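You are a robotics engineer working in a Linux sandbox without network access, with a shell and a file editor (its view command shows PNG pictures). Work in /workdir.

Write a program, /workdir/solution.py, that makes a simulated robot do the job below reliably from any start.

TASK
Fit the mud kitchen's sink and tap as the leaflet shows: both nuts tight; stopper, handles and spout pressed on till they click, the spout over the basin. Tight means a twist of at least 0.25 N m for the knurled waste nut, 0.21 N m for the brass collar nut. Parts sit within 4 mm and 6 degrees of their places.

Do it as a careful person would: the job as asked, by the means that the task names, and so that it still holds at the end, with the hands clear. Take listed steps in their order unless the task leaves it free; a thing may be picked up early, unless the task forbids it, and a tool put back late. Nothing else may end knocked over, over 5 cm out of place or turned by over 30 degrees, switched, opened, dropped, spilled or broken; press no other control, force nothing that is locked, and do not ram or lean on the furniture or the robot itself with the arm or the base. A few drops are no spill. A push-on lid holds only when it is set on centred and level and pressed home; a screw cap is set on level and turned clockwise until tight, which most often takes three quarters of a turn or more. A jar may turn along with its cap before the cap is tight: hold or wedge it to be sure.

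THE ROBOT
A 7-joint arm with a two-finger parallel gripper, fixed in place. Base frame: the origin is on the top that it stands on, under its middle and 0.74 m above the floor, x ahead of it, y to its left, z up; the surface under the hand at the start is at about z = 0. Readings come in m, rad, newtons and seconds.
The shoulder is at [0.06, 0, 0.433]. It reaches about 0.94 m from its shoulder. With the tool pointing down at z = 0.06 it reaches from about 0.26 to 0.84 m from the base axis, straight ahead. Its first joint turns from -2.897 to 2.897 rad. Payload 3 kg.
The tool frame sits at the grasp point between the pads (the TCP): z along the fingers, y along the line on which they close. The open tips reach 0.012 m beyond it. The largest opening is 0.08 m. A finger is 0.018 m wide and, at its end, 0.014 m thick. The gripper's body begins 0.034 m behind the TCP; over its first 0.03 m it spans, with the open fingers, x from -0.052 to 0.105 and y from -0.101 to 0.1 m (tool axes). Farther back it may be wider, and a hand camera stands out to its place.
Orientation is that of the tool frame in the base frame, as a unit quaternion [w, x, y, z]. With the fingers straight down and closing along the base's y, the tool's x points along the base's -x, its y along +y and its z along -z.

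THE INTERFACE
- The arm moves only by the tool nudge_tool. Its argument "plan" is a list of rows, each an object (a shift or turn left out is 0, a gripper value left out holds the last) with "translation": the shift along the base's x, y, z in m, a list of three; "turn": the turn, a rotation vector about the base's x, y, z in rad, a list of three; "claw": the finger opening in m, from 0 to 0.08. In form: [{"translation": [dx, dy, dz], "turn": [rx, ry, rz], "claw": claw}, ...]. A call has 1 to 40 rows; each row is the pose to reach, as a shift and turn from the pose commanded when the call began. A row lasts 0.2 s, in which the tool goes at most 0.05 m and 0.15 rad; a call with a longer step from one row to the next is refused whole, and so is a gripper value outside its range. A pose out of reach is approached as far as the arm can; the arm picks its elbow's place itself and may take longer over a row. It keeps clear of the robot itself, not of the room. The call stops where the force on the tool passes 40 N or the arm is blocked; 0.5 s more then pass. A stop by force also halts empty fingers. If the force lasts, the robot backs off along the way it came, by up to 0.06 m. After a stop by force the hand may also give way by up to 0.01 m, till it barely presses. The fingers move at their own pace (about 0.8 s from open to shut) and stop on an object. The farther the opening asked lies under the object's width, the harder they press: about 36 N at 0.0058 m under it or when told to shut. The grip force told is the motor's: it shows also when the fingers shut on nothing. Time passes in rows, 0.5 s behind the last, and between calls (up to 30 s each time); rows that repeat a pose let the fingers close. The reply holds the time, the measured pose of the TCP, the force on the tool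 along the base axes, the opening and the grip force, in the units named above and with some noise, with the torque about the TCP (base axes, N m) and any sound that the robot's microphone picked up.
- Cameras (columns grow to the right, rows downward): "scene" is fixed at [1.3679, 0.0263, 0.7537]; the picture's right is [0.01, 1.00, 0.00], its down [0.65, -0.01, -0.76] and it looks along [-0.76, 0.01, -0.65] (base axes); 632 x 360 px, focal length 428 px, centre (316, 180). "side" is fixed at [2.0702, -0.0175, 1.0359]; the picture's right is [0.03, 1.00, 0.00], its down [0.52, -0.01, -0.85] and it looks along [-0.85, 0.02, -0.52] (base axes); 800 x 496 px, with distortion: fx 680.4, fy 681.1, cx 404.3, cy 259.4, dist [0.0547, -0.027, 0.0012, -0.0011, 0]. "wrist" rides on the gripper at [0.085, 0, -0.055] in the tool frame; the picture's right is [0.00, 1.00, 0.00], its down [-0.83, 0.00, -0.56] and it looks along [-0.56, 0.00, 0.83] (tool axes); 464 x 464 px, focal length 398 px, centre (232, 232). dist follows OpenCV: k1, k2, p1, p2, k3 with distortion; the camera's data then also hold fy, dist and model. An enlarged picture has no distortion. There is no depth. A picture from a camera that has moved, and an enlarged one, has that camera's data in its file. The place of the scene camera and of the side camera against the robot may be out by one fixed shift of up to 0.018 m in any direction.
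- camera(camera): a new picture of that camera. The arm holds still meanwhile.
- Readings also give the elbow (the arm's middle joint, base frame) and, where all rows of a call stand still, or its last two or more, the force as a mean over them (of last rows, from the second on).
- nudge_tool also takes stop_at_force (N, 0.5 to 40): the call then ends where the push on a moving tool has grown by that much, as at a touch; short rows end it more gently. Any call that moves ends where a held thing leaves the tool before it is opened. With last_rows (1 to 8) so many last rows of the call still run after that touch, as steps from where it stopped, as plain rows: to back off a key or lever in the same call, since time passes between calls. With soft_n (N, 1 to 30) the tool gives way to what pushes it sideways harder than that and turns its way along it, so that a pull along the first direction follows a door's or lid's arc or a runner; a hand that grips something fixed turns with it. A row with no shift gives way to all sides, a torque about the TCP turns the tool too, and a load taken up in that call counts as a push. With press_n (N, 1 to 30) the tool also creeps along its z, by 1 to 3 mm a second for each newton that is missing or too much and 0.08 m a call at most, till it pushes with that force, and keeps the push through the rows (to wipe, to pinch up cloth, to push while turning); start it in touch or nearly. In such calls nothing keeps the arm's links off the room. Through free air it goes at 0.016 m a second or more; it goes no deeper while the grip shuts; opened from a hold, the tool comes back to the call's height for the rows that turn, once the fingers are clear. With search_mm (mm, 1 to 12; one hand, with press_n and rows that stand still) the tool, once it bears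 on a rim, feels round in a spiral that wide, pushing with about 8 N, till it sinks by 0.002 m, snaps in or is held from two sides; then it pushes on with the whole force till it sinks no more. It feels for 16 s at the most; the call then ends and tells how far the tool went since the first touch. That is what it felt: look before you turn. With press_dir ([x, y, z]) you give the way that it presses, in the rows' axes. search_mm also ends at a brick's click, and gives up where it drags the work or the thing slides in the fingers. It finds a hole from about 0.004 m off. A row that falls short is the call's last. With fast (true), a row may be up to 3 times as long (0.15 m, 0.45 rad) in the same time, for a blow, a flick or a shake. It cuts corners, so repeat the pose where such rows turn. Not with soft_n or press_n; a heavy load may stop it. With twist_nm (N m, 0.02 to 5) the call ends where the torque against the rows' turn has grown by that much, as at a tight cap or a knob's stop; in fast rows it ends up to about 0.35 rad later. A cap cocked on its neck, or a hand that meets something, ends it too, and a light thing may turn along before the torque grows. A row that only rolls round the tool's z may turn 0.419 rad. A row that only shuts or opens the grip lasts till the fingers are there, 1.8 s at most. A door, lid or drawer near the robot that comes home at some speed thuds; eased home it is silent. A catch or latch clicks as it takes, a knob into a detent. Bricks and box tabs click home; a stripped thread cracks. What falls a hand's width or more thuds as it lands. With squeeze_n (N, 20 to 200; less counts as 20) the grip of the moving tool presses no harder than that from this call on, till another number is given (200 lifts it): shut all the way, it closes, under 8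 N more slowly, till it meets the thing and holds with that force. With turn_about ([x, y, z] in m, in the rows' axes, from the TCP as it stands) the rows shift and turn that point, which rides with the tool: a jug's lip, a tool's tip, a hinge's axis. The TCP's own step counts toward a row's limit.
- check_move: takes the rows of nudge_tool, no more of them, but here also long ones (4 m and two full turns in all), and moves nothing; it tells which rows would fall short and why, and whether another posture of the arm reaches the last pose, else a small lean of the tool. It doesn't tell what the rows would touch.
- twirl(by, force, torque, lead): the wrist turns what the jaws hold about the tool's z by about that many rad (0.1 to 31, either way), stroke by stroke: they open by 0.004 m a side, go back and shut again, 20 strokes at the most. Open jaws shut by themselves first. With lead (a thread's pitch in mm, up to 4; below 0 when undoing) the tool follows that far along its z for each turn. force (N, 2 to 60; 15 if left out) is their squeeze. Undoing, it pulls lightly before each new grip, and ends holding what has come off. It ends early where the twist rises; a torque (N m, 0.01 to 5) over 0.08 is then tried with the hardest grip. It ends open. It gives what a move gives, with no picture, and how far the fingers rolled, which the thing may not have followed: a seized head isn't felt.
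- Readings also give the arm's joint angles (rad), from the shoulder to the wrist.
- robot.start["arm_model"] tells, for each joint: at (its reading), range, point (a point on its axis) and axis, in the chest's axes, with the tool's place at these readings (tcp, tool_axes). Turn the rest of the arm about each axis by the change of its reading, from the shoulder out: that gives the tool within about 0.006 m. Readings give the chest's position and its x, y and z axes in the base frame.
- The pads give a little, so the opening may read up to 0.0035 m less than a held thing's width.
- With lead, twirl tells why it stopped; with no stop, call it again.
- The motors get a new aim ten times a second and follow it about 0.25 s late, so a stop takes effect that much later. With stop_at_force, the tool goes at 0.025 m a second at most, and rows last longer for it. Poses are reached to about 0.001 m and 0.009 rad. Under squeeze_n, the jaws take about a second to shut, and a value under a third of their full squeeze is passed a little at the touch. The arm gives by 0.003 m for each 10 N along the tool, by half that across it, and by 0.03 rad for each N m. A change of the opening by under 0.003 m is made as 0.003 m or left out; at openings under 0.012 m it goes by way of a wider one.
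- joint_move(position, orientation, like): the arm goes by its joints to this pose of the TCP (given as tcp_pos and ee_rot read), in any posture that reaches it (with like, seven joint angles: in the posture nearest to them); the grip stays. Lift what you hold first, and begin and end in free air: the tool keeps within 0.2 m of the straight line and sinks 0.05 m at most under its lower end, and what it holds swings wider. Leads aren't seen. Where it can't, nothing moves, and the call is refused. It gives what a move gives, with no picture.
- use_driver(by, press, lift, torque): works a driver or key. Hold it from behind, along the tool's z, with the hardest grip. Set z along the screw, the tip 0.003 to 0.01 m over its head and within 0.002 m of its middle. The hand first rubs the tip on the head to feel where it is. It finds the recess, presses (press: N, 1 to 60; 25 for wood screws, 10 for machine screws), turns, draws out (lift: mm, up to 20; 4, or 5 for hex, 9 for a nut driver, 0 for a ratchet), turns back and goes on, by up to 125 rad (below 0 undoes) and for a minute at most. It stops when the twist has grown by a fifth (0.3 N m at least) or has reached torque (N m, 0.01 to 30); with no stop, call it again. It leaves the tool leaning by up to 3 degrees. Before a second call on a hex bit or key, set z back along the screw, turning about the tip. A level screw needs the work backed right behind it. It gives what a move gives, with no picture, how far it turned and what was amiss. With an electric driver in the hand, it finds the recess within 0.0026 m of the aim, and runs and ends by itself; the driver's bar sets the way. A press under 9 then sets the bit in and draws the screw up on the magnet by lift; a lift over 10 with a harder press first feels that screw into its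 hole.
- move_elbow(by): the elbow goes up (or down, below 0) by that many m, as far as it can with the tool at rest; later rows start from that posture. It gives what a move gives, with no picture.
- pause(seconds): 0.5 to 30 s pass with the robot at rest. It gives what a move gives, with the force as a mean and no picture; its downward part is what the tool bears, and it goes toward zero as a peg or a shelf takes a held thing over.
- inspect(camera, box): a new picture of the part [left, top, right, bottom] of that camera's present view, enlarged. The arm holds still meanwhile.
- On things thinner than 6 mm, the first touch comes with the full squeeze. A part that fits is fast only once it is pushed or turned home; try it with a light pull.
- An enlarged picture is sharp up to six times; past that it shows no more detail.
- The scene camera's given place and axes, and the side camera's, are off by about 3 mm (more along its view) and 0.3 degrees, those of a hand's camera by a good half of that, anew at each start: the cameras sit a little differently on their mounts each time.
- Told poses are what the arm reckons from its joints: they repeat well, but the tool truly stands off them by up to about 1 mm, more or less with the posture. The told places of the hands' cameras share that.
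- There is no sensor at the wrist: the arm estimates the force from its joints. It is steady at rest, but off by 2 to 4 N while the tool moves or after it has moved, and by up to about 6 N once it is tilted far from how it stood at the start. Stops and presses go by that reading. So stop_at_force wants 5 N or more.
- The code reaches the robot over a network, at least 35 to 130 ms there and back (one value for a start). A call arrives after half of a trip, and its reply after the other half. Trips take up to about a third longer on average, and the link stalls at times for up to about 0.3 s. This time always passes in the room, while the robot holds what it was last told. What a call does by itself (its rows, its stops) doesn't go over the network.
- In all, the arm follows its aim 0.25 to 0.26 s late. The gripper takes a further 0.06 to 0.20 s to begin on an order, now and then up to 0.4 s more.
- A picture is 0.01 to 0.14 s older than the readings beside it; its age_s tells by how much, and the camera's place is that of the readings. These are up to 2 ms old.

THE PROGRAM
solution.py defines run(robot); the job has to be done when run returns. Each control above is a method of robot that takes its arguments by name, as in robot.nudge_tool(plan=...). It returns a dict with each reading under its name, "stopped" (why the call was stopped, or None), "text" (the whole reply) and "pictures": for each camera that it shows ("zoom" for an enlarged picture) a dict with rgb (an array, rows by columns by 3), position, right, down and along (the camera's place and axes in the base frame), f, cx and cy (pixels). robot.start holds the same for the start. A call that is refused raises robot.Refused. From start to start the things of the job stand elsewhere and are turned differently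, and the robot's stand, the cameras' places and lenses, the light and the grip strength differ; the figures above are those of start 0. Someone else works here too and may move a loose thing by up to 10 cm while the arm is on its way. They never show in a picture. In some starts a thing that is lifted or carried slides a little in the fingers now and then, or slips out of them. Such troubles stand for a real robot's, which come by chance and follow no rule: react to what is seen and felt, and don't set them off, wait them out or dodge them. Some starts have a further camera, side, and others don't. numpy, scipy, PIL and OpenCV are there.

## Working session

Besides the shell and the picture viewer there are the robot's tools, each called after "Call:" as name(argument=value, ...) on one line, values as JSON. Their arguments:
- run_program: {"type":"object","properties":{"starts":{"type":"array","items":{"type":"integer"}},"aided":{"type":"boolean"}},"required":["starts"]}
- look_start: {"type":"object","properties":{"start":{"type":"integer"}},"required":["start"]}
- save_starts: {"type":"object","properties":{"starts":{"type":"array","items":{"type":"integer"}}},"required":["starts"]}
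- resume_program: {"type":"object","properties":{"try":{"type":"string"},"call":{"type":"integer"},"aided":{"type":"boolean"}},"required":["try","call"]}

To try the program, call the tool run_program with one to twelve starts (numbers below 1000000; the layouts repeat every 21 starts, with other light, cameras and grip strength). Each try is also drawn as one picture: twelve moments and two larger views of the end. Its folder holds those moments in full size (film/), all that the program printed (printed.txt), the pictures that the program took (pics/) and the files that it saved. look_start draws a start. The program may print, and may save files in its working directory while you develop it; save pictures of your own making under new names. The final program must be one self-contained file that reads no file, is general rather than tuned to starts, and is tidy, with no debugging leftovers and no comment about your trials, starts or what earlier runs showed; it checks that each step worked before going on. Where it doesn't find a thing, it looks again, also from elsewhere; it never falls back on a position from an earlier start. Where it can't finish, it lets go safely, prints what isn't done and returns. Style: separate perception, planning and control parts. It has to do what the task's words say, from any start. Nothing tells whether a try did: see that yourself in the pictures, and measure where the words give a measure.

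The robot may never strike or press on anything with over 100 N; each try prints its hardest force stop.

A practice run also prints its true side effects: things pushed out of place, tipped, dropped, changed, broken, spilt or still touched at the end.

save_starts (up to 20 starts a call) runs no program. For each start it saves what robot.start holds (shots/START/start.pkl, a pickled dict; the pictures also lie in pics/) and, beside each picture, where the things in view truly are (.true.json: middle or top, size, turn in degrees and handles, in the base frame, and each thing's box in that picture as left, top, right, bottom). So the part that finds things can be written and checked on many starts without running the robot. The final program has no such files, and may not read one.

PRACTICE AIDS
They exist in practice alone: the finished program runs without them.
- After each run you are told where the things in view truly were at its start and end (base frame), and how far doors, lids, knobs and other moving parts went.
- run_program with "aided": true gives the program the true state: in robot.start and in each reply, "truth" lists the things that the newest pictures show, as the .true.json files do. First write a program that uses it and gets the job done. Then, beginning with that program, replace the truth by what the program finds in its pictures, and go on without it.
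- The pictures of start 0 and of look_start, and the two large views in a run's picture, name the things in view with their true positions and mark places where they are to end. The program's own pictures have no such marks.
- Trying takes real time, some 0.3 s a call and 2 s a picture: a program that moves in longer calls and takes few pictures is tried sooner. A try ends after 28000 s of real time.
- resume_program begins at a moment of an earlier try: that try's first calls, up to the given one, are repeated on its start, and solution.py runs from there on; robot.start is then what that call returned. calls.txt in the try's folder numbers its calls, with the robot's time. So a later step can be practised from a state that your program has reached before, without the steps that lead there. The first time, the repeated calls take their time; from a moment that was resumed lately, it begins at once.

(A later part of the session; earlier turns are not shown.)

Call:
run_program(starts=[20,25,15,8])

```text
start 20: the program ran to its end; ended at 1168 s after 516 calls; force stops 0; side effects: none; picture: runs/075_start20/film.png
truly, at the start (base frame, m): small steel basin middle [0.473, -0.749, 0.031], turned 93.0 degrees; red waste seal middle [0.324, -0.679, 0.018], turned 78.0 degrees; black tap gasket middle [0.333, -0.105, 0.023], turned 93.0 degrees; chrome tap bridge middle [0.419, -0.064, 0.01], turned 94.0 degrees; knurled waste nut middle [0.2, -0.692, 0.009], turned 85.0 degrees; black sink stopper middle [0.33, -0.792, 0.015], turned 104.0 degrees; brass collar nut middle [0.424, -0.198, 0.007], turned 114.0 degrees; red tap handle middle [0.519, -0.106, 0.013], turned 79.0 degrees; blue tap handle middle [0.512, 0.048, 0.013], turned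 131.0 degrees; swan neck spout middle [0.281, -0.048, 0.069], turned 3.0 degrees
truly, at the end (base frame, m): small steel basin middle [0.435, -0.4, 0.067], turned 96.0 degrees; red waste seal middle [0.434, -0.4, 0.041], turned 125.0 degrees; black tap gasket middle [0.298, -0.401, 0.097], turned 90.0 degrees; chrome tap bridge middle [0.298, -0.399, 0.109], turned 90.0 degrees; knurled waste nut middle [0.434, -0.4, 0.052], turned -36.0 degrees; black sink stopper middle [0.434, -0.4, 0.069], turned 124.0 degrees; brass collar nut middle [0.298, -0.4, 0.126], turned -39.0 degrees; red tap handle middle [0.298, -0.458, 0.135], turned 0.0 degrees; blue tap handle middle [0.298, -0.342, 0.135], turned 90.0 degrees; swan neck spout middle [0.339, -0.4, 0.193], turned 90.0 degrees; leaflet middle [0.012, -0.386, 0.133], turned 92.0 degrees; tap parts board middle [0.311, -0.086, 0.015], turned 93.0 degrees

start 25: the program ran to its end; ended at 1170 s after 527 calls; force stops 0; side effects: none; picture: runs/075_start25/film.png
truly, at the start (base frame, m): small steel basin middle [0.441, -0.761, 0.031], turned 91.0 degrees; red waste seal middle [0.283, -0.643, 0.018], turned 115.0 degrees; black tap gasket middle [0.294, -0.072, 0.023], turned 87.0 degrees; chrome tap bridge middle [0.42, -0.143, 0.01], turned 96.0 degrees; knurled waste nut middle [0.175, -0.677, 0.009], turned 97.0 degrees; black sink stopper middle [0.261, -0.725, 0.015], turned 89.0 degrees; brass collar nut middle [0.555, -0.215, 0.007], turned 95.0 degrees; red tap handle middle [0.505, -0.085, 0.013], turned 67.0 degrees; blue tap handle middle [0.483, -0.008, 0.013], turned 82.0 degrees; swan neck spout middle [0.249, -0.01, 0.069], turned -3.0 degrees; tap parts board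 middle [0.274, -0.05, 0.015], turned 87.0 degrees
truly, at the end (base frame, m): small steel basin middle [0.434, -0.401, 0.067], turned 75.0 degrees; red waste seal middle [0.434, -0.4, 0.041], turned 100.0 degrees; black tap gasket middle [0.299, -0.4, 0.097], turned 90.0 degrees; chrome tap bridge middle [0.298, -0.4, 0.109], turned 90.0 degrees; knurled waste nut middle [0.434, -0.4, 0.052], turned 83.0 degrees; black sink stopper middle [0.434, -0.4, 0.069], turned -179.0 degrees; brass collar nut middle [0.298, -0.4, 0.126], turned -33.0 degrees; red tap handle middle [0.298, -0.458, 0.135], turned 0.0 degrees; blue tap handle middle [0.298, -0.342, 0.135], turned 0.0 degrees; swan neck spout middle [0.339, -0.4, 0.193], turned 90.0 degrees; leaflet middle [0.074, -0.39, 0.133], turned 91.0 degrees

start 15: the program ran to its end; ended at 1264 s after 546 calls; force stops 1, the hardest at 40 N; side effects: none; picture: runs/075_start15/film.png
truly, at the start (base frame, m): small steel basin middle [0.881, -0.267, 0.031], turned 146.0 degrees; red waste seal middle [0.627, -0.355, 0.018], turned 140.0 degrees; black tap gasket middle [0.297, 0.131, 0.023], turned 143.0 degrees; chrome tap bridge middle [0.359, 0.197, 0.01], turned 136.0 degrees; knurled waste nut middle [0.689, -0.424, 0.009], turned 153.0 degrees; black sink stopper middle [0.71, -0.333, 0.015], turned 129.0 degrees; brass collar nut middle [0.515, 0.252, 0.007], turned 133.0 degrees; red tap handle middle [0.441, 0.261, 0.013], turned 138.0 degrees; blue tap handle middle [0.298, 0.31, 0.013], turned 149.0 degrees; swan neck spout middle [0.22, 0.127, 0.069], turned 54.0 degrees; leaflet middle [0.33, -0.233, 0.133], turned 132.0 degrees; ribbed seal rest middle [0.627,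 -0.355, 0.008], turned 140.0 degrees; tap parts board middle [0.268, 0.126, 0.015], turned 143.0 degrees
truly, at the end (base frame, m): small steel basin middle [0.624, -0.012, 0.067], turned 174.0 degrees; red waste seal middle [0.6, -0.034, 0.041], turned 26.0 degrees; black tap gasket middle [0.529, -0.107, 0.097], turned 135.0 degrees; chrome tap bridge middle [0.529, -0.108, 0.109], turned 135.0 degrees; knurled waste nut middle [0.625, -0.011, 0.052], turned 123.0 degrees; black sink stopper middle [0.625, -0.011, 0.069], turned 123.0 degrees; brass collar nut middle [0.529, -0.107, 0.126], turned -100.0 degrees; red tap handle middle [0.57, -0.148, 0.135], turned 135.0 degrees; blue tap handle middle [0.488, -0.066, 0.135], turned 136.0 degrees; swan neck spout middle [0.559, -0.078, 0.193], turned 134.0 degrees; leaflet middle [0.33, -0.233, 0.133], turned 132.0 degrees

start 8: the program ran to its end; ended at 1166 s after 536 calls; force stops 0; side effects: none; picture: runs/075_start8/film.png
truly, at the start (base frame, m): small steel basin middle [0.763, 0.454, 0.031], turned 166.0 degrees; red waste seal middle [0.692, 0.283, 0.018], turned 179.0 degrees; black tap gasket middle [0.097, 0.321, 0.023], turned -179.0 degrees; chrome tap bridge middle [0.081, 0.4, 0.01], turned 178.0 degrees; knurled waste nut middle [0.787, 0.27, 0.009], turned 174.0 degrees; black sink stopper middle [0.777, 0.169, 0.015], turned -147.0 degrees; brass collar nut middle [0.21, 0.395, 0.007], turned -179.0 degrees; red tap handle middle [0.159, 0.487, 0.013], turned 152.0 degrees; blue tap handle middle [0.007, 0.498, 0.013], turned -146.0 degrees; swan neck spout middle [0.039, 0.271, 0.069], turned 91.0 degrees; leaflet middle [0.451, 0.082, 0.133], turned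 -167.0 degrees; ribbed seal rest middle [0.692, 0.283, 0.008], turned 179.0 degrees
truly, at the end (base frame, m): small steel basin middle [0.451, 0.433, 0.067], turned -128.0 degrees; red waste seal middle [0.45, 0.434, 0.041], turned -176.0 degrees; black tap gasket middle [0.45, 0.298, 0.097], turned -180.0 degrees; chrome tap bridge middle [0.45, 0.298, 0.109], turned 180.0 degrees; knurled waste nut middle [0.45, 0.434, 0.052], turned 79.0 degrees; black sink stopper middle [0.45, 0.434, 0.069], turned -147.0 degrees; brass collar nut middle [0.45, 0.298, 0.126], turned -12.0 degrees; red tap handle middle [0.508, 0.298, 0.135], turned 90.0 degrees; blue tap handle middle [0.392, 0.298, 0.135], turned -180.0 degrees; swan neck spout middle [0.45, 0.339, 0.193], turned 180.0 degrees; leaflet middle [0.451, 0.082, 0.133], turned -167.0 degrees
```

```bash
cd /workdir; cp dev/final.py solution.py; for d in $(ls runs | tail -4); do echo "#### $d"; grep -E "^#|heard|pressed|Traceback|real time" runs/$d/say.txt | cut -c1-150; done
```

```text
#### 075_start15
# the basin is fitted
# the seal is fitted
# the waste nut is not tight; trying again
# the waste nut is fitted
# the stopper is no longer where it was; trying again
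   203 nudge 16 {'stop_at_force': 15.499432630924016} t534 [625.3 -11.   81.1] F [-0.9, 0.5, -0.9] w 0.0148 q3 0.11 q5 -0.18 heard: snap stopped in ro
#### snap ignored
* 203 pressed stopper 54.303 16 False
* 204 pressed stopper 54.2042 24 False
* 205 pressed stopper 54.1042 30 False
* 206 pressed stopper 53.9042 34 False
# the stopper has not clicked; trying again
   211 nudge 8 {'stop_at_force': 28} t559 [622.7 -12.4 117.1] F [-0.8, 0.3, -1.3] w 0.0152 q3 0.14 q5 -0.19 heard: pop
   221 nudge 5 {'stop_at_force': 7} t569 [625.6 -11.3  79.3] F [0.8, -1.3, -1.2] w 0.0152 q3 0.10 q5 -0.22 heard: snap stopped in row 4: the force on 
# the stopper is fitted
# the gasket is fitted
# the bridge is fitted
# the collar nut is fitted
* 404 pressed red handle 123.6792 16 False
   405 nudge 19 {'stop_at_force': 23.695214281357217} t1016 [ 570.2 -148.4  143.2] F [1.3, -0.9, -1.8] w 0.0318 q3 -0.10 q5 0.13 heard: snap stopped i
#### snap ignored
* 405 pressed red handle 122.5781 24 False
* 406 pressed red handle 122.4794 30 False
* 407 pressed red handle 122.4796 34 False
# the red handle has not clicked; trying again
   413 nudge 9 {'stop_at_force': 28} t1038 [ 566.7 -147.7  181.2] F [-0.8, -0.9, -0.6] w 0.0318 q3 -0.12 q5 0.10 heard: pop
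* 424 pressed red handle 123.5701 16 False
   425 nudge 19 {'stop_at_force': 23.401620372453667} t1054 [ 570.3 -148.5  143. ] F [-1.6, 0.3, 0.9] w 0.0318 q3 -0.09 q5 0.13 heard: snap stopped in
* 425 pressed red handle 122.4707 24 True
# the red handle is fitted
* 453 pressed blue handle 123.9215 16 False
   454 nudge 19 {'stop_at_force': 22.8} t1104 [487.9 -66.3 142.8] F [-1.4, 0.0, 0.9] w 0.0318 q3 0.01 q5 -0.01 heard: snap stopped in row 15: the forc
#### snap ignored
* 454 pressed blue handle 122.6206 24 False
* 455 pressed blue handle 122.5217 30 False
* 456 pressed blue handle 122.5217 34 False
# the blue handle has not clicked; trying again
   462 nudge 9 {'stop_at_force': 28} t1126 [486.6 -65.5 181.2] F [-1.3, -0.9, -1.3] w 0.0318 q3 0.01 q5 -0.03 heard: pop
* 473 pressed blue handle 123.7395 16 False
   474 nudge 19 {'stop_at_force': 22.086550398994962} t1141 [488.  -66.3 142.8] F [-0.3, 0.4, -0.1] w 0.0318 q3 0.01 q5 -0.03 heard: snap stopped in r
* 474 pressed blue handle 122.7383 24 True
# the blue handle is fitted
   503 nudge 6 {'stop_at_force': 7} t1185 [561.  -69.2 243.4] F [-3.1, 4.0, -3.7] w 0.0148 q3 -0.31 q5 -1.85 heard: snap stopped in row 6: the force o
#### snap ignored
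* 521 pressed spout 132.6937 16 False
* 522 pressed spout 132.6973 24 False
* 523 pressed spout 132.6986 30 False
* 524 pressed spout 132.5984 34 False
# the spout has not clicked; trying again
   530 nudge 8 {'stop_at_force': 28} t1242 [ 528.  -106.3  252.5] F [-0.4, -0.7, -1.3] w 0.0159 q3 -0.34 q5 0.10 heard: pop
   540 nudge 6 {'stop_at_force': 7} t1253 [ 529.7 -106.7  213.6] F [0.1, -0.5, -1.4] w 0.0159 q3 -0.31 q5 0.17 heard: snap stopped in row 6: the force
# the spout is fitted
real time 1128
#### 075_start20
# the basin is fitted
# the seal is fitted
# the waste nut is fitted
   164 nudge 16 {'stop_at_force': 15.205629153967568} t390 [ 435.8 -400.6   78.6] F [0.3, -1.6, 0.0] w 0.015 q3 0.17 q5 -0.35 heard: snap stopped in r
#### snap ignored
* 164 pressed stopper 52.4306 16 False
* 165 pressed stopper 52.331 24 False
* 166 pressed stopper 52.3316 30 False
* 167 pressed stopper 52.3298 34 False
# the stopper has not clicked; trying again
   172 nudge 8 {'stop_at_force': 28} t415 [ 433.4 -397.6  114. ] F [-1.0, -0.1, -2.4] w 0.015 q3 0.18 q5 -0.31 heard: pop
   183 nudge 16 {'stop_at_force': 13.902377461552394} t428 [ 435.7 -400.5   78.4] F [4.2, -2.7, -0.8] w 0.015 q3 0.15 q5 -0.32 heard: snap stopped in 
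* 183 pressed stopper 52.6348 16 True
# the stopper is fitted
# the gasket is fitted
# the bridge is fitted
# the collar nut is fitted
* 376 pressed red handle 123.534 16 False
   377 nudge 19 {'stop_at_force': 20.194839277586887} t924 [ 298.4 -458.   142.5] F [-0.4, -1.3, -0.9] w 0.032 q3 -0.11 q5 0.14 heard: snap stopped in
#### snap ignored
* 377 pressed red handle 122.633 24 False
* 378 pressed red handle 122.633 30 False
* 379 pressed red handle 122.633 34 False
# the red handle has not clicked; trying again
   384 nudge 9 {'stop_at_force': 28} t945 [ 296.7 -455.7  179.3] F [-1.1, -0.7, -0.2] w 0.0318 q3 -0.14 q5 0.12 heard: pop
   395 nudge 16 {'stop_at_force': 15.592139903797154} t958 [ 298.2 -457.9  142.4] F [-0.2, -0.1, -1.1] w 0.0318 q3 -0.12 q5 0.15 heard: snap stopped i
* 395 pressed red handle 122.5613 16 True
# the red handle is fitted
* 424 pressed blue handle 123.7211 16 False
   425 nudge 19 {'stop_at_force': 23.00688893018943} t1005 [ 298.2 -342.1  143. ] F [0.1, 0.4, -0.4] w 0.032 q3 -0.02 q5 0.02 heard: snap stopped in r
#### snap ignored
* 425 pressed blue handle 122.5206 24 False
* 426 pressed blue handle 122.5203 30 False
* 427 pressed blue handle 122.5206 34 False
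# the blue handle has not clicked; trying again
   432 nudge 9 {'stop_at_force': 28} t1025 [ 297.3 -341.3  181.7] F [-1.4, -0.6, -0.5] w 0.032 q3 -0.03 q5 0.02 heard: pop
   443 nudge 5 {'stop_at_force': 7} t1035 [ 297.9 -342.   143.1] F [-1.2, -0.1, -1.4] w 0.032 q3 -0.02 q5 0.04 heard: snap stopped in row 5: the force
# the blue handle is fitted
   489 nudge 16 {'stop_at_force': 15.5080099199008} t1117 [ 301.5 -400.2  215.9] F [5.3, 0.6, -1.4] w 0.016 q3 0.05 q5 -0.02 heard: snap stopped in ro
#### snap ignored
* 489 pressed spout 133.3783 16 False
* 490 pressed spout 133.3736 24 False
* 491 pressed spout 133.2693 30 False
* 492 pressed spout 133.1657 34 False
# the spout has not clicked; trying again
   498 nudge 8 {'stop_at_force': 28} t1143 [ 299.8 -398.7  253.6] F [-1.2, 0.0, -1.4] w 0.016 q3 0.03 q5 0.00 heard: pop
   510 nudge 16 {'stop_at_force': 17.01816692913386} t1157 [ 301.6 -400.   214.7] F [-0.9, -0.7, 0.4] w 0.016 q3 0.02 q5 -0.04 heard: snap stopped in 
* 510 pressed spout 135.2974 16 True
# the spout is fitted
real time 1040
#### 075_start25
# the basin is no longer where it was; trying again
# the basin is fitted
# the seal is fitted
# the waste nut is fitted
* 169 pressed stopper 55.5416 16 False
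   170 nudge 19 {'stop_at_force': 23.29838682601223} t398 [ 432.7 -400.7   81.9] F [-1.6, -1.4, 1.4] w 0.0147 q3 -0.00 q5 0.01 heard: snap stopped in 
#### snap ignored
* 170 pressed stopper 54.1417 24 False
* 171 pressed stopper 54.2417 30 False
* 172 pressed stopper 54.2417 34 False
# the stopper has not clicked; trying again
   178 nudge 9 {'stop_at_force': 28} t419 [ 431.5 -399.   119.7] F [-0.6, 0.8, -0.3] w 0.0147 q3 -0.01 q5 0.01 heard: pop
* 190 pressed stopper 55.4452 16 False
   191 nudge 19 {'stop_at_force': 18.111422969972192} t434 [ 433.1 -400.8   81.6] F [0.5, -1.1, 2.3] w 0.0147 q3 -0.01 q5 0.01 heard: snap stopped in 
* 191 pressed stopper 53.9447 24 True
# the stopper is fitted
# the gasket is fitted
# the bridge is fitted
# the collar nut is fitted
* 390 pressed red handle 123.5979 16 False
   391 nudge 19 {'stop_at_force': 19.487719727904757} t937 [ 296.7 -458.5  142.9] F [0.0, -1.8, -0.9] w 0.0321 q3 -0.02 q5 0.03 heard: snap stopped in
#### snap ignored
* 391 pressed red handle 122.3936 24 False
* 392 pressed red handle 122.3927 30 False
* 393 pressed red handle 122.3925 34 False
# the red handle has not clicked; trying again
   399 nudge 9 {'stop_at_force': 28} t959 [ 295.5 -456.1  181.7] F [1.1, -0.5, 1.3] w 0.0321 q3 -0.01 q5 0.03 heard: pop
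* 410 pressed red handle 123.6549 16 False
   411 nudge 19 {'stop_at_force': 19.996214447390027} t973 [ 296.9 -458.3  143.2] F [0.5, 0.5, -0.1] w 0.032 q3 -0.01 q5 0.02 heard: snap stopped in r
* 411 pressed red handle 122.6564 24 True
# the red handle is fitted
   438 nudge 5 {'stop_at_force': 7} t1013 [ 297.1 -342.5  142.3] F [-0.4, 0.1, -2.2] w 0.0319 q3 -0.05 q5 0.07 heard: snap stopped in row 5: the force
#### snap ignored
* 439 pressed blue handle 122.5577 16 False
* 440 pressed blue handle 122.5577 24 False
* 441 pressed blue handle 122.5572 30 False
* 442 pressed blue handle 122.4572 34 False
# the blue handle has not clicked; trying again
   447 nudge 9 {'stop_at_force': 28} t1038 [ 295.5 -340.7  180.5] F [-1.2, -1.7, 1.2] w 0.0319 q3 -0.07 q5 0.03 heard: pop
   457 nudge 5 {'stop_at_force': 7} t1048 [ 297.3 -342.4  142.3] F [-0.1, -2.4, -1.5] w 0.0319 q3 -0.04 q5 0.05 heard: snap stopped in row 5: the forc
# the blue handle is fitted
* 500 pressed spout 134.4669 16 False
   501 nudge 19 {'stop_at_force': 19.703409938621103} t1124 [ 298.3 -400.4  215.3] F [-1.5, -1.5, 0.5] w 0.0159 q3 -0.22 q5 0.09 heard: snap stopped i
#### snap ignored
* 501 pressed spout 133.0605 24 False
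* 502 pressed spout 132.9599 30 False
* 503 pressed spout 132.9599 34 False
# the spout has not clicked; trying again
   508 nudge 8 {'stop_at_force': 28} t1143 [ 297.3 -399.4  251.6] F [0.3, -2.3, -2.1] w 0.0159 q3 -0.25 q5 0.02 heard: pop
* 520 pressed spout 137.8244 16 False
   521 nudge 19 {'stop_at_force': 20.327148983740447} t1159 [ 298.5 -400.6  214.5] F [-0.4, -1.1, 2.4] w 0.016 q3 -0.23 q5 0.07 heard: snap stopped in
* 521 pressed spout 136.6064 24 True
# the spout is fitted
real time 1031
#### 075_start8
# the basin is fitted
# the seal is fitted
# the waste nut is fitted
   162 nudge 16 {'stop_at_force': 17.510349288486417} t388 [450.5 434.7  78.7] F [4.0, 3.8, -0.9] w 0.0152 q3 0.08 q5 -0.10 heard: snap stopped in row
#### snap ignored
* 162 pressed stopper 52.2686 16 False
* 163 pressed stopper 52.1693 24 False
* 164 pressed stopper 51.3718 30 False
* 165 pressed stopper 51.2696 34 False
# the stopper has not clicked; trying again
   171 nudge 8 {'stop_at_force': 28} t414 [449.3 434.  114.9] F [-1.1, 0.6, -2.2] w 0.0152 q3 0.10 q5 -0.10 heard: pop
   181 nudge 5 {'stop_at_force': 7} t422 [450.7 435.   77.7] F [1.0, 2.4, -1.1] w 0.0152 q3 0.07 q5 -0.12 heard: snap stopped in row 5: the force on t
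# the stopper is fitted
# the gasket is fitted
# the bridge is fitted
# the collar nut is no longer where it was; trying again
# the collar nut is fitted
* 390 pressed red handle 123.7017 16 False
   391 nudge 19 {'stop_at_force': 25.098473602800993} t916 [507.8 298.3 142.8] F [-0.1, 1.5, -1.9] w 0.032 q3 0.03 q5 -0.04 heard: snap stopped in row
#### snap ignored
* 391 pressed red handle 122.4018 24 False
* 392 pressed red handle 122.4021 30 False
* 393 pressed red handle 122.3024 34 False
# the red handle has not clicked; trying again
   399 nudge 9 {'stop_at_force': 28} t938 [505.8 297.  179.9] F [-0.8, 1.3, -2.3] w 0.032 q3 0.04 q5 -0.04 heard: pop
* 410 pressed red handle 123.5666 16 False
   411 nudge 19 {'stop_at_force': 18.889122312513123} t952 [507.7 298.1 142.8] F [0.1, 0.6, -2.0] w 0.032 q3 0.04 q5 -0.05 heard: snap stopped in row 
* 411 pressed red handle 122.4665 24 True
# the red handle is fitted
   440 nudge 5 {'stop_at_force': 7} t996 [391.9 298.1 143. ] F [-1.4, 0.9, -1.4] w 0.032 q3 0.00 q5 -0.01 heard: snap stopped in row 5: the force on t
#### snap ignored
* 441 pressed blue handle 122.5974 16 False
* 442 pressed blue handle 122.5974 24 False
* 443 pressed blue handle 122.5976 30 False
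* 444 pressed blue handle 122.5974 34 False
# the blue handle has not clicked; trying again
   449 nudge 9 {'stop_at_force': 28} t1021 [390.5 297.3 180.7] F [-0.5, 1.2, -2.4] w 0.032 q3 0.03 q5 -0.03 heard: pop
* 460 pressed blue handle 123.8265 16 False
   461 nudge 19 {'stop_at_force': 24.89778163375867} t1036 [391.9 297.9 143.1] F [0.1, 1.3, -1.1] w 0.032 q3 0.03 q5 -0.05 heard: snap stopped in row 
* 461 pressed blue handle 122.7272 24 True
# the blue handle is fitted
* 509 pressed spout 135.4303 16 False
   510 nudge 19 {'stop_at_force': 23.094331544811084} t1118 [449.7 301.5 217.7] F [-3.2, 2.3, 0.1] w 0.0158 q3 0.05 q5 -0.03 heard: snap stopped in ro
#### snap ignored
* 510 pressed spout 134.3284 24 False
* 511 pressed spout 134.2162 30 False
* 512 pressed spout 134.1091 34 False
# the spout has not clicked; trying again
   518 nudge 9 {'stop_at_force': 28} t1140 [448.7 299.3 253.9] F [-0.6, 0.8, -2.3] w 0.0158 q3 0.07 q5 -0.02 heard: pop
* 529 pressed spout 133.8983 16 False
   530 nudge 19 {'stop_at_force': 21.70542314017181} t1156 [450.  301.5 215.7] F [-2.4, 1.1, 0.0] w 0.0158 q3 0.07 q5 -0.03 heard: snap stopped in row
* 530 pressed spout 132.4963 24 True
# the spout is fitted
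real time 1076
```

```bash
cd /workdir; sed -n '/===== seal/,/===== stopper/p' runs/075_start15/say.txt | cut -c1-230
```

```text
===== seal
   60 nudge 4  t131 [546.3  20.5 271.7] F [-0.6, 0.0, -0.8] w 0.0648 q3 -0.00 q5 0.00
   61 nudge 18  t136 [ 631.1 -341.9   96.4] F [-0.8, 0.8, 0.5] w 0.0648 q3 -0.24 q5 0.31
   62 nudge 1  t136 [ 627.4 -355.    88.2] F [-0.3, -0.3, 0.8] w 0.0648 q3 -0.24 q5 0.33
* 64 confirm seal sup 0.93 col 0.93 [ 626.7 -355.4   15.4] d [-0.5  0.3  0. ] r [0. 0. 0.]
   65 nudge 5 {'stop_at_force': 10} t140 [ 626.4 -355.4   67.8] F [-1.4, 0.5, 1.3] w 0.0648 q3 -0.24 q5 0.34
   66 nudge 9 {'stop_at_force': 10} t142 [ 626.6 -355.6   28.1] F [-0.8, -0.2, 1.5] w 0.0648 q3 -0.22 q5 0.35
* 68 confirm seal sup 0.91 col 0.93 [ 626.5 -355.7   15.4] d [-0.2 -0.2  0. ] r [0. 0. 0.]
   69 nudge 4  t145 [ 626.7 -355.5   28.3] F [-0.7, -0.3, 1.6] w 0.0418 q3 -0.22 q5 0.35
   70 nudge 6  t147 [ 626.5 -354.8   67.6] F [-1.4, -0.3, -0.4] w 0.0418 q3 -0.24 q5 0.34
* 72 confirm seal sup 0.89 col 0.82 [ 626.1 -354.8   54.9] d [-0.4  0.2  0. ] r [-0.01   0.013  1.304]
   73 nudge 20  t154 [627.4 -11.9 135.4] F [-1.8, 0.2, 0.9] w 0.0418 q3 -0.18 q5 0.25
   74 nudge 3  t155 [625.3 -11.6  78.1] F [-0.9, -0.5, 0.5] w 0.0418 q3 -0.14 q5 0.29
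* 76 confirm seal sup 0.88 col 0.87 [625.  -11.6  65.6] d [ 0. -0. -0.] r [ 0.003 -0.002  0.   ]
   77 nudge 1 {'stop_at_force': 7} t158 [626.  -11.2  75.5] F [-1.2, -0.2, 1.2] w 0.0418 q3 -0.14 q5 0.29
   78 nudge 1 {'stop_at_force': 7} t158 [626.  -11.4  72.2] F [-0.9, 0.1, 0.8] w 0.0418 q3 -0.13 q5 0.29
   79 nudge 1 {'stop_at_force': 7} t159 [625.1 -11.4  69. ] F [-0.3, -0.1, 1.4] w 0.0418 q3 -0.13 q5 0.30
   80 nudge 1 {'stop_at_force': 7} t160 [626.1 -11.9  65.2] F [-1.5, 0.3, 0.3] w 0.0418 q3 -0.14 q5 0.29
   81 nudge 4 {'stop_at_force': 7} t162 [626.3 -11.9  63.6] F [-1.7, 0.6, 0.7] w 0.0418 q3 -0.14 q5 0.29
* 81 set on seal 50.737 [-0.52  -0.546  0.737]
   82 nudge 4  t163 [626.3 -11.9  63.5] F [-1.7, 0.6, 0.7] w 0.0648 q3 -0.14 q5 0.29
   83 nudge 11 {'stop_at_force': 15} t166 [626.1 -12.3 113.4] F [-2.1, -0.4, -0.4] w 0.0648 q3 -0.18 q5 0.27
   84 nudge 2  t167 [624.2   9.6 143.4] F [-1.2, -0.3, -1.5] w 0.0648 q3 -0.18 q5 0.23
   85 nudge 1  t169 [624.9  17.8 157.2] F [-1.2, -0.2, -1.0] w 0.0799 q3 -0.19 q5 0.21
* 87 confirm seal sup 0.96 col 0.85 [625.8 -10.9  46. ] d [ 0.7 -0.1  1.7] r [-0.019  0.01   0.   ]
* 87 inspect seal [0.001 0.007 0.022] True 1
# the seal is fitted
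===== waste nut
   88 nudge 4  t173 [624.9  17.8 157.1] F [-1.2, -0.2, -0.9] w 0.0618 q3 -0.19 q5 0.21
   89 nudge 24  t179 [ 687.6 -423.7   80.8] F [-0.7, 0.2, -0.8] w 0.0618 q3 -0.17 q5 0.20
* 91 confirm waste nut sup 0.86 col 0.98 [ 688.5 -423.8    0. ] d [ 0.2 -0.2  0. ] r [0. 0. 0.]
   92 nudge 5 {'stop_at_force': 10} t183 [ 688.  -424.    60.5] F [-0.4, -0.6, 0.4] w 0.0618 q3 -0.16 q5 0.20
   93 nudge 8 {'stop_at_force': 10} t185 [ 688.4 -423.7   21.2] F [-2.3, -0.3, 0.5] w 0.0618 q3 -0.16 q5 0.20
* 95 confirm waste nut sup 0.81 col 1.00 [ 688.5 -424.3    0. ] d [ 0.  -0.5  0. ] r [0. 0. 0.]
   96 nudge 4  t188 [ 688.4 -423.6   21.1] F [-2.0, -0.8, 0.4] w 0.044 q3 -0.16 q5 0.20
   97 nudge 6  t190 [ 688.5 -423.6   61.4] F [-1.4, 0.0, -2.2] w 0.044 q3 -0.16 q5 0.21
* 99 confirm waste nut sup 0.87 col 1.00 [ 688.2 -424.1   39.9] d [-0.4  0.1  0.1] r [-0.003 -0.002 -0.   ]
   100 nudge 27  t200 [626.4 -12.5 129.6] F [-1.1, -0.5, -0.4] w 0.0437 q3 0.15 q5 -0.19
   101 nudge 3  t201 [624.7 -12.   86.8] F [-1.2, -0.5, -0.9] w 0.0437 q3 0.12 q5 -0.21
* 103 confirm waste nut sup 0.88 col 0.96 [625.  -12.4  60.3] d [-0.   0.3 -5.7] r [ 0.005 -0.003  0.   ]
   104 nudge 1 {'stop_at_force': 7} t204 [625.  -11.   83.6] F [-1.1, -0.9, -0.2] w 0.0437 q3 0.12 q5 -0.21
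   105 nudge 1 {'stop_at_force': 7} t205 [625.2 -11.8  81. ] F [-1.0, -0.6, -0.4] w 0.0437 q3 0.12 q5 -0.21
   106 nudge 1 {'stop_at_force': 7} t206 [624.8 -10.6  80.3] F [-0.9, -0.5, -0.9] w 0.0437 q3 0.11 q5 -0.21
   107 nudge 5 {'stop_at_force': 7} t207 [624.6 -11.3  77.7] F [-1.7, -0.1, 0.3] w 0.0437 q3 0.11 q5 -0.21 stopped in row 4: the force on the tool changed by as much as was asked; the commanded pose now lies on the row's line, as 
* 107 set on waste nut 51.0556 [-0.255  0.362  0.056]
   108 nudge 4  t209 [624.6 -11.3  77.7] F [-1.4, -0.2, 0.0] w 0.0618 q3 0.11 q5 -0.21
   109 nudge 11 {'stop_at_force': 15} t212 [625.2 -11.2 128. ] F [-1.5, 0.5, -1.8] w 0.0618 q3 0.14 q5 -0.19
   110 nudge 1  t214 [624.1 -11.3 131.9] F [-1.0, -0.6, -0.8] w 0.0618 q3 0.14 q5 -0.18
* 112 confirm waste nut sup 0.91 col 0.98 [624.9 -11.2  51. ] d [ 0.4  0.1 -0. ] r [ 0.008 -0.001 -0.   ]
   113 nudge 5 {'stop_at_force': 10} t217 [625.4 -10.9 112.3] F [-0.7, -0.5, 0.8] w 0.0618 q3 0.13 q5 -0.20
   114 nudge 9 {'stop_at_force': 10} t220 [624.3 -11.1  71.9] F [-1.5, -0.2, 0.6] w 0.0618 q3 0.11 q5 -0.21
* 116 confirm waste nut sup 0.84 col 0.99 [624.9 -11.3  51.2] d [-0.1 -0.   0.1] r [-0.     0.001 -0.   ]
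   117 nudge 4  t223 [624.3 -11.   72. ] F [-1.5, -0.1, 0.6] w 0.044 q3 0.11 q5 -0.21
   118 nudge 1 {'stop_at_force': 15} t224 [625.6 -11.1  72. ] F [-1.2, -0.3, 0.8] w 0.044 q3 0.10 q5 -0.21
   119 nudge 20 {'stop_at_force': 25.195370714147753} t229 [626.6 -10.   66.5] F [-0.6, 0.0, 2.1] w 0.0444 q3 0.09 q5 -0.22 stopped in row 20: the force on the tool changed by as much as was asked; the commanded pose now lies on t
   120 nudge 1  t230 [625.2 -11.2  67.7] F [-1.3, 0.1, -1.0] w 0.0444 q3 0.10 q5 -0.21
   121 twirl 0 {'by': 3, 'force': 15, 'torque': 0.35, 'lead': 1.5} t247 [625.6 -10.3  67.1] F [-1.0, -0.2, -0.1] w 0.067 q3 -0.07 q5 0.13 fingers rolled: 3.002 strokes: 3
   122 twirl 0 {'by': 10, 'force': 15, 'torque': 0.35, 'lead': 0.05} t288 [625.2 -10.8  70.7] F [-1.0, -0.6, 3.9] w 0.044 q3 -0.17 q5 0.33 stopped: the force on the tool passed its limit at 40 N (the readings are from after the st
* 122 screwed waste nut 49.8787 the force on the tool passed its limit at 40 N (the readings are from after the stop); the commanded pose is now the measured one
   123 nudge 4  t290 [625.2 -10.8  70.7] F [-0.4, -0.1, -0.8] w 0.0622 q3 -0.17 q5 0.32
   124 nudge 11 {'stop_at_force': 15} t293 [625.9 -11.3 118.9] F [-0.2, -0.1, -0.5] w 0.0622 q3 -0.21 q5 0.29
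# the waste nut is not tight; trying again
   125 nudge 9 {'stop_at_force': 28} t296 [625.9 -11.2 159.6] F [-1.8, 0.0, -1.6] w 0.0622 q3 -0.24 q5 0.26
   126 nudge 2  t297 [613.9  14.8 166.4] F [-0.7, -1.1, 0.4] w 0.0799 q3 -0.27 q5 0.27
   127 joint 0  t298 [613.9  14.4 167.4] F [-1.4, -0.4, -0.1] w 0.0799 q3 -0.01 q5 0.01
* 129 confirm waste nut sup 0.90 col 0.99 [625.1 -11.1  47.6] d [0.  0.4 0.6] r [ 0.003  0.    -0.   ]
* 129 inspect waste nut [0.    0.005 0.003] True 1
   130 nudge 29  t307 [633.3 -27.8 166.8] F [-0.7, 0.0, -0.6] w 0.0799 q3 0.47 q5 -0.47
   131 nudge 7  t309 [637.2 -37.4 167.5] F [-1.1, -0.3, 0.3] w 0.0799 q3 0.57 q5 -0.56
   132 joint 0  t311 [636.8 -37.7 167.2] F [-1.6, -0.5, -0.6] w 0.0799 q3 0.03 q5 -0.02
* 134 confirm waste nut sup 0.88 col 0.99 [625.3 -11.3  47.3] d [-0.   0.1  0.3] r [0.003 0.009 0.   ]
* 134 inspect waste nut [0.    0.004 0.009] True 2
   135 nudge 4  t315 [636.7 -37.8 167. ] F [-1.6, -0.3, -0.7] w 0.0622 q3 0.03 q5 -0.02
   136 nudge 1  t316 [634.2 -28.6 154.8] F [-1.3, -1.2, 1.3] w 0.0622 q3 0.04 q5 -0.04
   137 nudge 2  t317 [625.9 -11.2 128.8] F [-0.9, -1.2, 1.3] w 0.0622 q3 0.04 q5 -0.07
* 139 confirm waste nut sup 0.89 col 0.98 [625.6 -11.2  47.5] d [ 0.3 -0.2  0.1] r [-0.002  0.002 -0.   ]
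   140 nudge 4 {'stop_at_force': 10} t320 [626.4 -10.9 108.6] F [-1.3, -0.8, 0.4] w 0.0622 q3 0.04 q5 -0.08
   141 nudge 8 {'stop_at_force': 10} t323 [626.  -10.9  68.8] F [-1.4, -0.4, 0.8] w 0.0622 q3 0.04 q5 -0.09
* 143 confirm waste nut sup 0.87 col 0.98 [625.7 -11.1  47.6] d [ 0.2 -0.   0.2] r [ 0.001 -0.004  0.   ]
   144 nudge 4  t327 [625.5 -11.3  68.7] F [-1.3, -0.6, 0.1] w 0.044 q3 0.04 q5 -0.09
   145 nudge 1 {'stop_at_force': 15} t327 [625.2 -11.3  68.8] F [0.2, -0.6, 0.2] w 0.044 q3 0.04 q5 -0.09
   146 nudge 20 {'stop_at_force': 25.804305406534034} t331 [625.3 -11.4  68.3] F [-0.9, -0.5, 0.4] w 0.044 q3 0.04 q5 -0.10 stopped in row 16: the force on the tool changed by as much as was asked; the commanded pose now lies on t
   147 nudge 1  t333 [625.6 -11.4  70. ] F [-1.5, -0.3, -0.6] w 0.044 q3 0.04 q5 -0.10
   148 twirl 0 {'by': 3, 'force': 15, 'torque': 0.35, 'lead': 1.5} t341 [624.6 -10.5  69.4] F [-0.3, 0.2, -0.9] w 0.0673 q3 -0.32 q5 0.58 fingers rolled: 3.002 strokes: 2
   149 twirl 0 {'by': 10, 'force': 15, 'torque': 0.35, 'lead': 1.2566370614359172} t384 [625.3 -11.6  67.6] F [-0.2, -0.8, -0.3] w 0.0673 q3 -0.33 q5 0.60 fingers rolled: 10.001 strokes: 5
   150 nudge 1  t385 [625.4 -11.4  68.7] F [0.2, -0.7, -0.6] w 0.0673 q3 -0.33 q5 0.60
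   151 twirl 0 {'by': 10, 'force': 15, 'torque': 0.35, 'lead': 0.05} t433 [625.2 -11.4  66.4] F [-1.1, 0.3, -0.1] w 0.0673 q3 0.18 q5 -0.37 fingers rolled: 7.61 strokes: 5 stopped: the twist at the wrist rose to the torque asked f
* 151 screwed waste nut 45.3384 the twist at the wrist rose to the torque asked for
   152 nudge 11 {'stop_at_force': 15} t436 [625.9 -11.2 116.6] F [-1.7, -0.6, -1.4] w 0.0673 q3 0.23 q5 -0.33
   153 nudge 2  t437 [618.2 -28.5 143.8] F [-0.9, -0.6, -1.4] w 0.0673 q3 0.23 q5 -0.29
   154 nudge 1  t439 [614.5 -37.7 166.8] F [-0.5, 0.4, 0.4] w 0.0799 q3 0.25 q5 -0.23
* 156 confirm waste nut sup 0.90 col 0.99 [625.3 -11.8  43.4] d [-0.3 -0.4 -3.6] r [0.001 0.009 0.   ]
* 156 inspect waste nut [0.001 0.    0.009] True 1
# the waste nut is fitted
===== stopper
```

```bash
cd /workdir; sed -n 1,124p src/b_world.py; sed -n '/^class Scene/,$p' src/d_finders.py
```

```text
STEM_PITCH = 58
HOLES = (-STEM_PITCH, 0, STEM_PITCH)


def nut_shape(radius, bore, height, colour):
    """A knurled ring whose rims are chamfered."""
    solids = [drum(radius - 0.3, (1, height - 0.8), bore + 0.2), drum(radius - 1, (0, height), bore + 1.2)]
    rims = ((radius - 0.8, height), (radius, height - 0.8), (bore + 1, height), (bore, height - 1), (radius - 0.2, 1))
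    return Shape(solids, [circle(r, z) for r, z in rims], colour, height * MM, reversible=True)


def plate_solids(zs, bores, inset=0.0):
    """The gasket or the bridge: a bar with a hole for each of the three stems."""
    spans = ((inset - 22, 29), (-29, 29), (-29, 22 - inset))
    return [box(xs, (inset - 19, 19 - inset), zs, bore + inset).at(pose((x * MM, 0, 0)))
            for x, xs, bore in zip(HOLES, spans, bores)]


def gasket_shape():
    """Of its rounded edges only the outline shows."""
    bores, heights = (7, 9.9, 7), (1.1, 3.9)
    edges = [frame_edges((-78.9, 78.9), (-17.9, 17.9), z, tube=1.1) for z in heights]
    edges += [circle(bore + 1.1, z, (x, 0), tube=1.1) for x, bore in zip(HOLES, bores) for z in heights]
    return Shape(plate_solids(heights, bores) + plate_solids((0, 5), bores, 0.9), edges, "black", 0.005, np.pi, True)


def bridge_shape():
    """Its holes are chamfered."""
    bores = (6.7, 9.7, 6.7)
    edges = [frame_edges((-80, 80), (-19, 19), z) for z in (0, 20)]
    edges += [circle(r, z, (x, 0)) for x, bore in zip(HOLES, bores) for r, z in ((bore + 1.1, 20), (bore, 18.9))]
    return Shape(plate_solids((0, 20), np.add(bores, 0.55)), edges, "steel", 0.02, np.pi, True)


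def handle_shape(colour):
    """A hub with a cross of four arms, whose edges are rounded."""
    corners = [(y, z) for y in (-3.5, 3.5) for z in (17, 22.5)]
    arm = [((11, *corner), (20, *corner)) for corner in corners]
    arm += [((20, *corners[i]), (20, *corners[j])) for i, j in ((0, 1), (1, 3), (3, 2), (2, 0))]
    edges = [line(*carry(level((0, 0, 0), k * np.pi / 2), np.array(ends)), tube=2, pitch=1.5)
             for k in range(4) for ends in arm]
    solids = [drum(10.8, (0, 11)), drum(9.5, (11, 24)), drum(8.7, (24, 26)),
              box((-21.3, 21.3), (-4.8, 4.8), (15.7, 23.9)), box((-4.8, 4.8), (-21.3, 21.3), (15.7, 23.9))]
    return Shape(solids, edges + [circle(11, 1), circle(9, 26)], colour, 0.024, np.pi / 2)


def spout_shape():
    """The origin is under the socket and the nozzle lies along +x."""
    bend = np.linspace(0, np.pi / 2, 5)
    path = ([(0, 0, 31)] + [(37 - 37 * np.cos(a), 0, 70.5 + 37 * np.sin(a)) for a in bend]
            + [(67 + 18 * np.sin(a), 0, 89.5 + 18 * np.cos(a)) for a in bend] + [(85, 0, 73)])
    solids = [drum(11.7, (0, 19)), drum(8.5, (19, 31)), drum(9, (60, 72), at=(85, 0))]
    edges = [line(*path, tube=8), line((0, 0, 1), (0, 0, 18), tube=12, pitch=1.5),
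             line((85, 0, 61), (85, 0, 71), tube=9.3, pitch=1.5), circle(12, 0), circle(12, 19.3),
             circle(9, 28.5), circle(9.3, 60, (85, 0)), circle(9.3, 72, (85, 0))]
    return Shape(solids + [rod(7.6, a, b) for a, b in zip(path, path[1:])], edges, "steel", 0.112, 2 * np.pi)


SHAPES = {
    "basin": Shape([drum(90.7, (59, 60.5), 80), drum(80, (45, 59), 77), drum(76.5, (30, 45), 73.5),
                    drum(73, (15, 30), 70), drum(69, (2.5, 15), 66), drum(65, (0, 2.5), 13.5)],
                   [circle(91, 60.2), circle(79.5, 60), circle(13.3, 2)], "steel", 0.06),
    "seal": Shape([drum(24, (1, 3), 13.2), drum(23.1, (0, 4), 14.1)],
                  [circle(r, z, tube=1.1) for r in (22.9, 14.3) for z in (1.1, 2.9)], "red", 0.004, reversible=True),
    "waste nut": nut_shape(23, 12.3, 18, "steel"),
    "stopper": Shape([drum(8.5, (0, 7)), drum(16.6, (7, 11.8)), drum(7.4, (11.8, 26)), drum(5.6, (26, 29))],
                     [circle(17, 7.3), circle(16.8, 12), circle(5.9, 29),
                      line((0, 0, 13), (0, 0, 26), tube=7.7, pitch=1.5)], "black", 0.012),
    "gasket": gasket_shape(),
    "bridge": bridge_shape(),
    "collar nut": nut_shape(16, 9.25, 13, "brass"),
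    "red handle": handle_shape("red"),
    "blue handle": handle_shape("blue"),
    "spout": spout_shape(),
}

# Between the fingers, which close along its y, the seal is oval.
SQUEEZED_SEAL = Shape(SHAPES["seal"].solids, [rows * (1, 0.94, 1, 1, 1, 1, 1) for rows in SHAPES["seal"].edges],
                      "red", 0.004)

# The seal is handed out on a wooden rest, the gasket and the spout on a wooden board.
REST_HEIGHT = {"seal": 0.0154, "gasket": 0.020, "spout": 0.0104}
SEAL_REST = [drum(50, (0, 8)), drum(30, (8, 16))]
BOARD = [box((-105, 105), (-50, 50), (0, 10))] + [box((x - 4, x + 4), (-7, 48), (10, 20)) for x in (-10, 50)]
SPOUT_ON_BOARD = pose((-0.081, -0.028, REST_HEIGHT["spout"]), (0, 0.03, 0))
BOARD_WITH_SPOUT = Shape(
    BOARD + SHAPES["spout"].solids_at(SPOUT_ON_BOARD),
    [frame_edges((-105, 105), (-50, 50), 10)] + SHAPES["spout"].edges_at(SPOUT_ON_BOARD),
    "no table", 0.01, 2 * np.pi)

# The leaflet leans back from its front edge, which lies along y; it faces +x.
LEAFLET_TOP = (-153, 265)
LEAFLET = Shape(
    [box((-193, 0), (-210, 210), (0, 6))]
    + [box((-193 + 30 * k / 8, LEAFLET_TOP[0] * k / 8 - 6), (-210, 210), (33 * k, 33 * k + 33)) for k in range(8)],
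    [line((0, -210, 0), (0, 210, 0), (LEAFLET_TOP[0], 210, LEAFLET_TOP[1]),
          (LEAFLET_TOP[0], -210, LEAFLET_TOP[1]), (0, -210, 0))], period=2 * np.pi)


# The worktop's frame: the origin is on the table under the drain, x points to the front
# and y to the side of the blue dot.
DECK = 94
STEM_LINE = -136
DOTS = {"red": -100, "blue": 100}
DOT_RADIUS = 7.8
DECK_X, DECK_Y = (-174, 106), (-160, 160)
STEMS = (-STEM_PITCH, STEM_PITCH)

WORKTOP = Shape(
    [box(DECK_X, DECK_Y, (76, DECK), bore=81.5), box(DECK_X, DECK_Y, (0, 76), bore=100),
     drum(26, (0, 35.5)), drum(12, (35.5, 51)), drum(8, (DECK, 116), at=(STEM_LINE, 0)),
     drum(9, (116, 135), at=(STEM_LINE, 0)), drum(6, (135, 151), at=(STEM_LINE, 0))]
    + [drum(r, zs, at=(STEM_LINE, y)) for y in STEMS for r, zs in ((6, (DECK, 124)), (4, (124, 134)))]
    + [drum(DOT_RADIUS, (DECK, DECK + 0.1), at=(STEM_LINE, y)) for y in DOTS.values()],
    [circle(DOT_RADIUS, DECK, (STEM_LINE, y)) for y in DOTS.values()]
    + [line((STEM_LINE, y, 98), (STEM_LINE, y, 121), tube=6) for y in STEMS]
    + [line((STEM_LINE, y, 125), (STEM_LINE, y, 133), tube=4, pitch=1) for y in STEMS]
    + [line((STEM_LINE, 0, 137), (STEM_LINE, 0, 150), tube=6, pitch=1)]
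    + [circle(81.5, DECK), circle(26, 35.5), circle(8.7, 51), frame_edges(DECK_X, DECK_Y, DECK)])


@dataclass
class Scene:
    """What has been seen: the worktop, the leaflet, the wooden rests and the parts."""

    def __init__(self):
        self.worktop = None
        self.parts = {}
        self.others = {"unexplored": [box((-2000, 2000), (-2000, 2000), (0, 280))]}
        self.last_seen = {}       # where the parts that are missing were last
        self.bare_spots = []      # places on the table that parts were handed out on

    def solids(self, without=None):
        parts = [SHAPES[name].solids_at(frame) for name, frame in self.parts.items() if name != without]
        return sum([*self.others.values(), *parts], [TABLE])

    def screens(self, without=None):
        return [solid for key, solids in self.others.items() if key != "unexplored" for solid in solids] + [
            solid for name, frame in self.parts.items() if name != without for solid in SHAPES[name].solids_at(frame)]

    def set_worktop(self, frame):
        self.worktop, self.others["worktop"] = frame, WORKTOP.solids_at(frame)

    def seat(self, name, height=None):
        x, y, z = PARTS[name].seat
        return self.worktop @ level(np.array([x, y, z if height is None else height]) * MM, PARTS[name].turn)

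    def offset(self, name):
        """How far the part is from its seat: sideways, upwards and by its angle."""
        frame, period = inv(self.seat(name)) @ self.parts[name], SHAPES[name].period
        turn = abs(wrap(yaw_of(frame), period)) if period else 0
        return apart(place(frame), 0), frame[2, 3], max(tilt_of(frame), turn)

    def is_set_on(self, name):
        if name not in self.parts:
            return False
        part, (aside, above, angle) = PARTS[name], self.offset(name)
        low = above < (part.set_on - part.seat[2] + 3) * MM
        return low and (aside < 0.02 if name == "basin" else aside < 4 * MM and angle < 0.15 + part.askew)

    def is_home(self, name):
        """The seal may still sit up its tube; the nut takes it down."""
        aside, above, angle = self.offset(name)
        return self.is_set_on(name) and aside < 4 * MM and (name == "seal" or above < 3 * MM and angle < 0.07)

    def lose(self, name):
        if name in self.parts:
            self.last_seen[name] = spot(self.parts.pop(name), *SHAPES[name].ball[0])

    def neighbours(self, name):
        """The loose parts that leave no room for a finger beside this one, the nearest first."""
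        skin = carry(self.parts[name], SHAPES[name].skin())
        gaps = {other: distance_to(SHAPES[other].solids_at(frame), skin, 0.05).min()
                for other, frame in self.parts.items() if other not in (name, *REST_HEIGHT)}
        return [other for other in sorted(gaps, key=gaps.get) if gaps[other] < 0.03 and not self.is_set_on(other)]

    def in_bounds(self, points):
        x, y, _ = np.moveaxis(carry(inv(self.worktop), points), -1, 0)
        return (np.abs(x + 0.13) < 0.33) & (np.abs(y) < 0.65)

    def on_table(self, points):
        free = distance_to(self.others["worktop"] + self.others.get("leaflet", []), points * (1, 1, 0), 0.01) > 0.008
        return free & (apart(points, place(self.worktop)) > 0.12) & self.in_bounds(points)

    def put(self, name, frame):
        """Notes where a part is, and with it the wooden rest that it may be on."""
        self.parts[name] = frame
        if tilt_of(frame) < 0.1 and abs(frame[2, 3] - REST_HEIGHT.get(name, -1)) < 3 * MM:
            if name == "seal":
                self.others["seal rest"] = [solid.at(level(place(frame) * (1, 1, 0))) for solid in SEAL_REST]
            if name == "spout":
                board = level(place(frame), yaw_of(frame)) @ pose(-place(SPOUT_ON_BOARD))
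                self.others["board"] = [solid.at(board) for solid in BOARD]

    def find_standing(self, name, views, possible):
        """The likeliest pose for a part that stands as it was handed out, and its merit."""
        screens = self.others["worktop"] + self.others.get("leaflet", [])
        if name != "spout":
            return find_part(SHAPES[name], views, REST_HEIGHT.get(name, 0), screens, possible)
        board, merit = find_part(BOARD_WITH_SPOUT, views, 0, screens, possible)
        return None if board is None else board @ SPOUT_ON_BOARD, merit

    def find_handed_out(self, name, views):
        """Looks all over the views for a part that stands as it was handed out."""
        frame, merit = self.find_standing(name, views, self.on_table)
        note("search", name, merit, frame)
        if merit < (0.45 if name == "spout" else 0.55):
            return False
        self.put(name, frame)
        if name not in REST_HEIGHT:
            self.bare_spots.append(place(frame))
        return True

    def stray_colour(self, name, view):
        """Where the view shows the part's colour, other than on the things that are known."""
        hidden = view.covered(self.others["leaflet"] + ROBOT_STAND, pose()) | (view.finger_mask() > 0)
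        hidden |= ~view.table_mask() & ~view.covered(self.others["worktop"], pose())
        things = [[solid] for solid in self.others["worktop"]]
        things += [self.others[key] for key in ("board", "seal rest") if key in self.others]
        things += [SHAPES[other].solids_at(frame) for other, frame in self.parts.items() if other != name]
        colour = np.where(hidden, np.float32(NEUTRAL), view.colour(SHAPES[name].colour) * view.foreign(things))
        for _, mask, width, _ in patches(view, colour):
            if width > 6 * SHAPES[name].ball[1]:
                colour[mask] = NEUTRAL
        return colour

    def leads(self, name, view):
        """The places where the view may show a missing part, the likeliest first."""
        leads, radius = [], SHAPES[name].ball[1]
        for pixel, _, width, side in patches(view, self.stray_colour(name, view)):
            if width > 0.7 * radius and side > 0.25 * radius:
                ray = np.linspace(place(view.camera), view.on_level(pixel, 0), 200)
                point = ray[np.argmax(distance_to(self.solids(name), ray, 0.02) < 0.01)]
                if self.in_bounds(point):
                    away = apart(point, self.last_seen.get(name, point))
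                    leads.append((abs(np.log(width / (2.4 * radius))) + away / 0.3, point))
        return [point for _, point in sorted(leads, key=lambda lead: lead[0])]

    def find_stray(self, name, target, views):
        """Looks for a part in views from round the target. It may have fallen over or onto something."""
        shape = SHAPES[name]
        colours = [self.stray_colour(name, view) for view in views]
        standing, _ = self.find_standing(name, views, lambda points: apart(points, target) < 2 * shape.ball[1])
        guesses = [] if standing is None else [standing]
        frame, merit = find_lying(shape, target, views, colours, self.screens(name), guesses)
        note("stray", name, merit, frame, views)
        if merit < 0.5:
            return False
        frame = shape.squared(frame)
        for height in (0, REST_HEIGHT["seal"]) if name == "seal" else (0,):
            if frame[2, 2] > np.cos(0.08) and abs(frame[2, 3] - height) < 2.5 * MM:
                frame = level(np.r_[place(frame)[:2], height], yaw_of(frame))
        self.put(name, frame)
        return True

    def accept(self, name, views, frame, support):
        """Notes a part at a fitted pose if its edges and its colour bear that out."""
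        colour = max(colour_share(SHAPES[name], frame, view, self.screens(name)) for view in views)
        note("confirm", name, support, colour, frame, self.parts[name], None, views)
        needed = 0.6 if name == "spout" and frame[2, 3] > DECK * MM else 0.4      # chrome before chrome misleads
        if support < needed or colour < 0.3 * ramp(support, 0.75, 0.55):          # glare may hide the colour
            return False
        self.parts[name] = frame
        return True

    def confirm(self, name, views, leeway, search=None):
        """Looks for a part about where it was last known."""
        return self.accept(name, views, *fit(SHAPES[name], self.parts[name], views, leeway, None, self.screens(name),
                                             search))

    def confirm_held(self, name, view, grip):
        """Looks for a part that was taken in that grip."""
        return self.accept(name, [view], *find_held(name, view.tool @ inv(grip), view, self.screens(name)))

    def seen_shift(self, name, view):
        """How far from its seat a fitted part shows in the view: the arm's error in that posture."""
        shape, seat, screens = SHAPES[name], self.seat(name), self.screens(name)
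        frame, support = fit(shape, seat, [view], (0.002, 0.002, 0, 0, 0, 0), None, screens, (0.004, 0.004, 0, 0, 0, 0))
        note("seen shift", support, len(Outline(shape, seat, view, screens)), (place(frame) - place(seat)) / MM)
        return (place(frame) - place(seat)) * (support > 0.7 and len(Outline(shape, seat, view, screens)) > 90)

    def is_still_there(self, name, view, leeway):
        """A view in which something stands before the part says nothing against it."""
        hidden = not outlines_of(SHAPES[name], self.parts[name], [view], self.screens(name))
        return hidden or self.confirm(name, [view], leeway)
```

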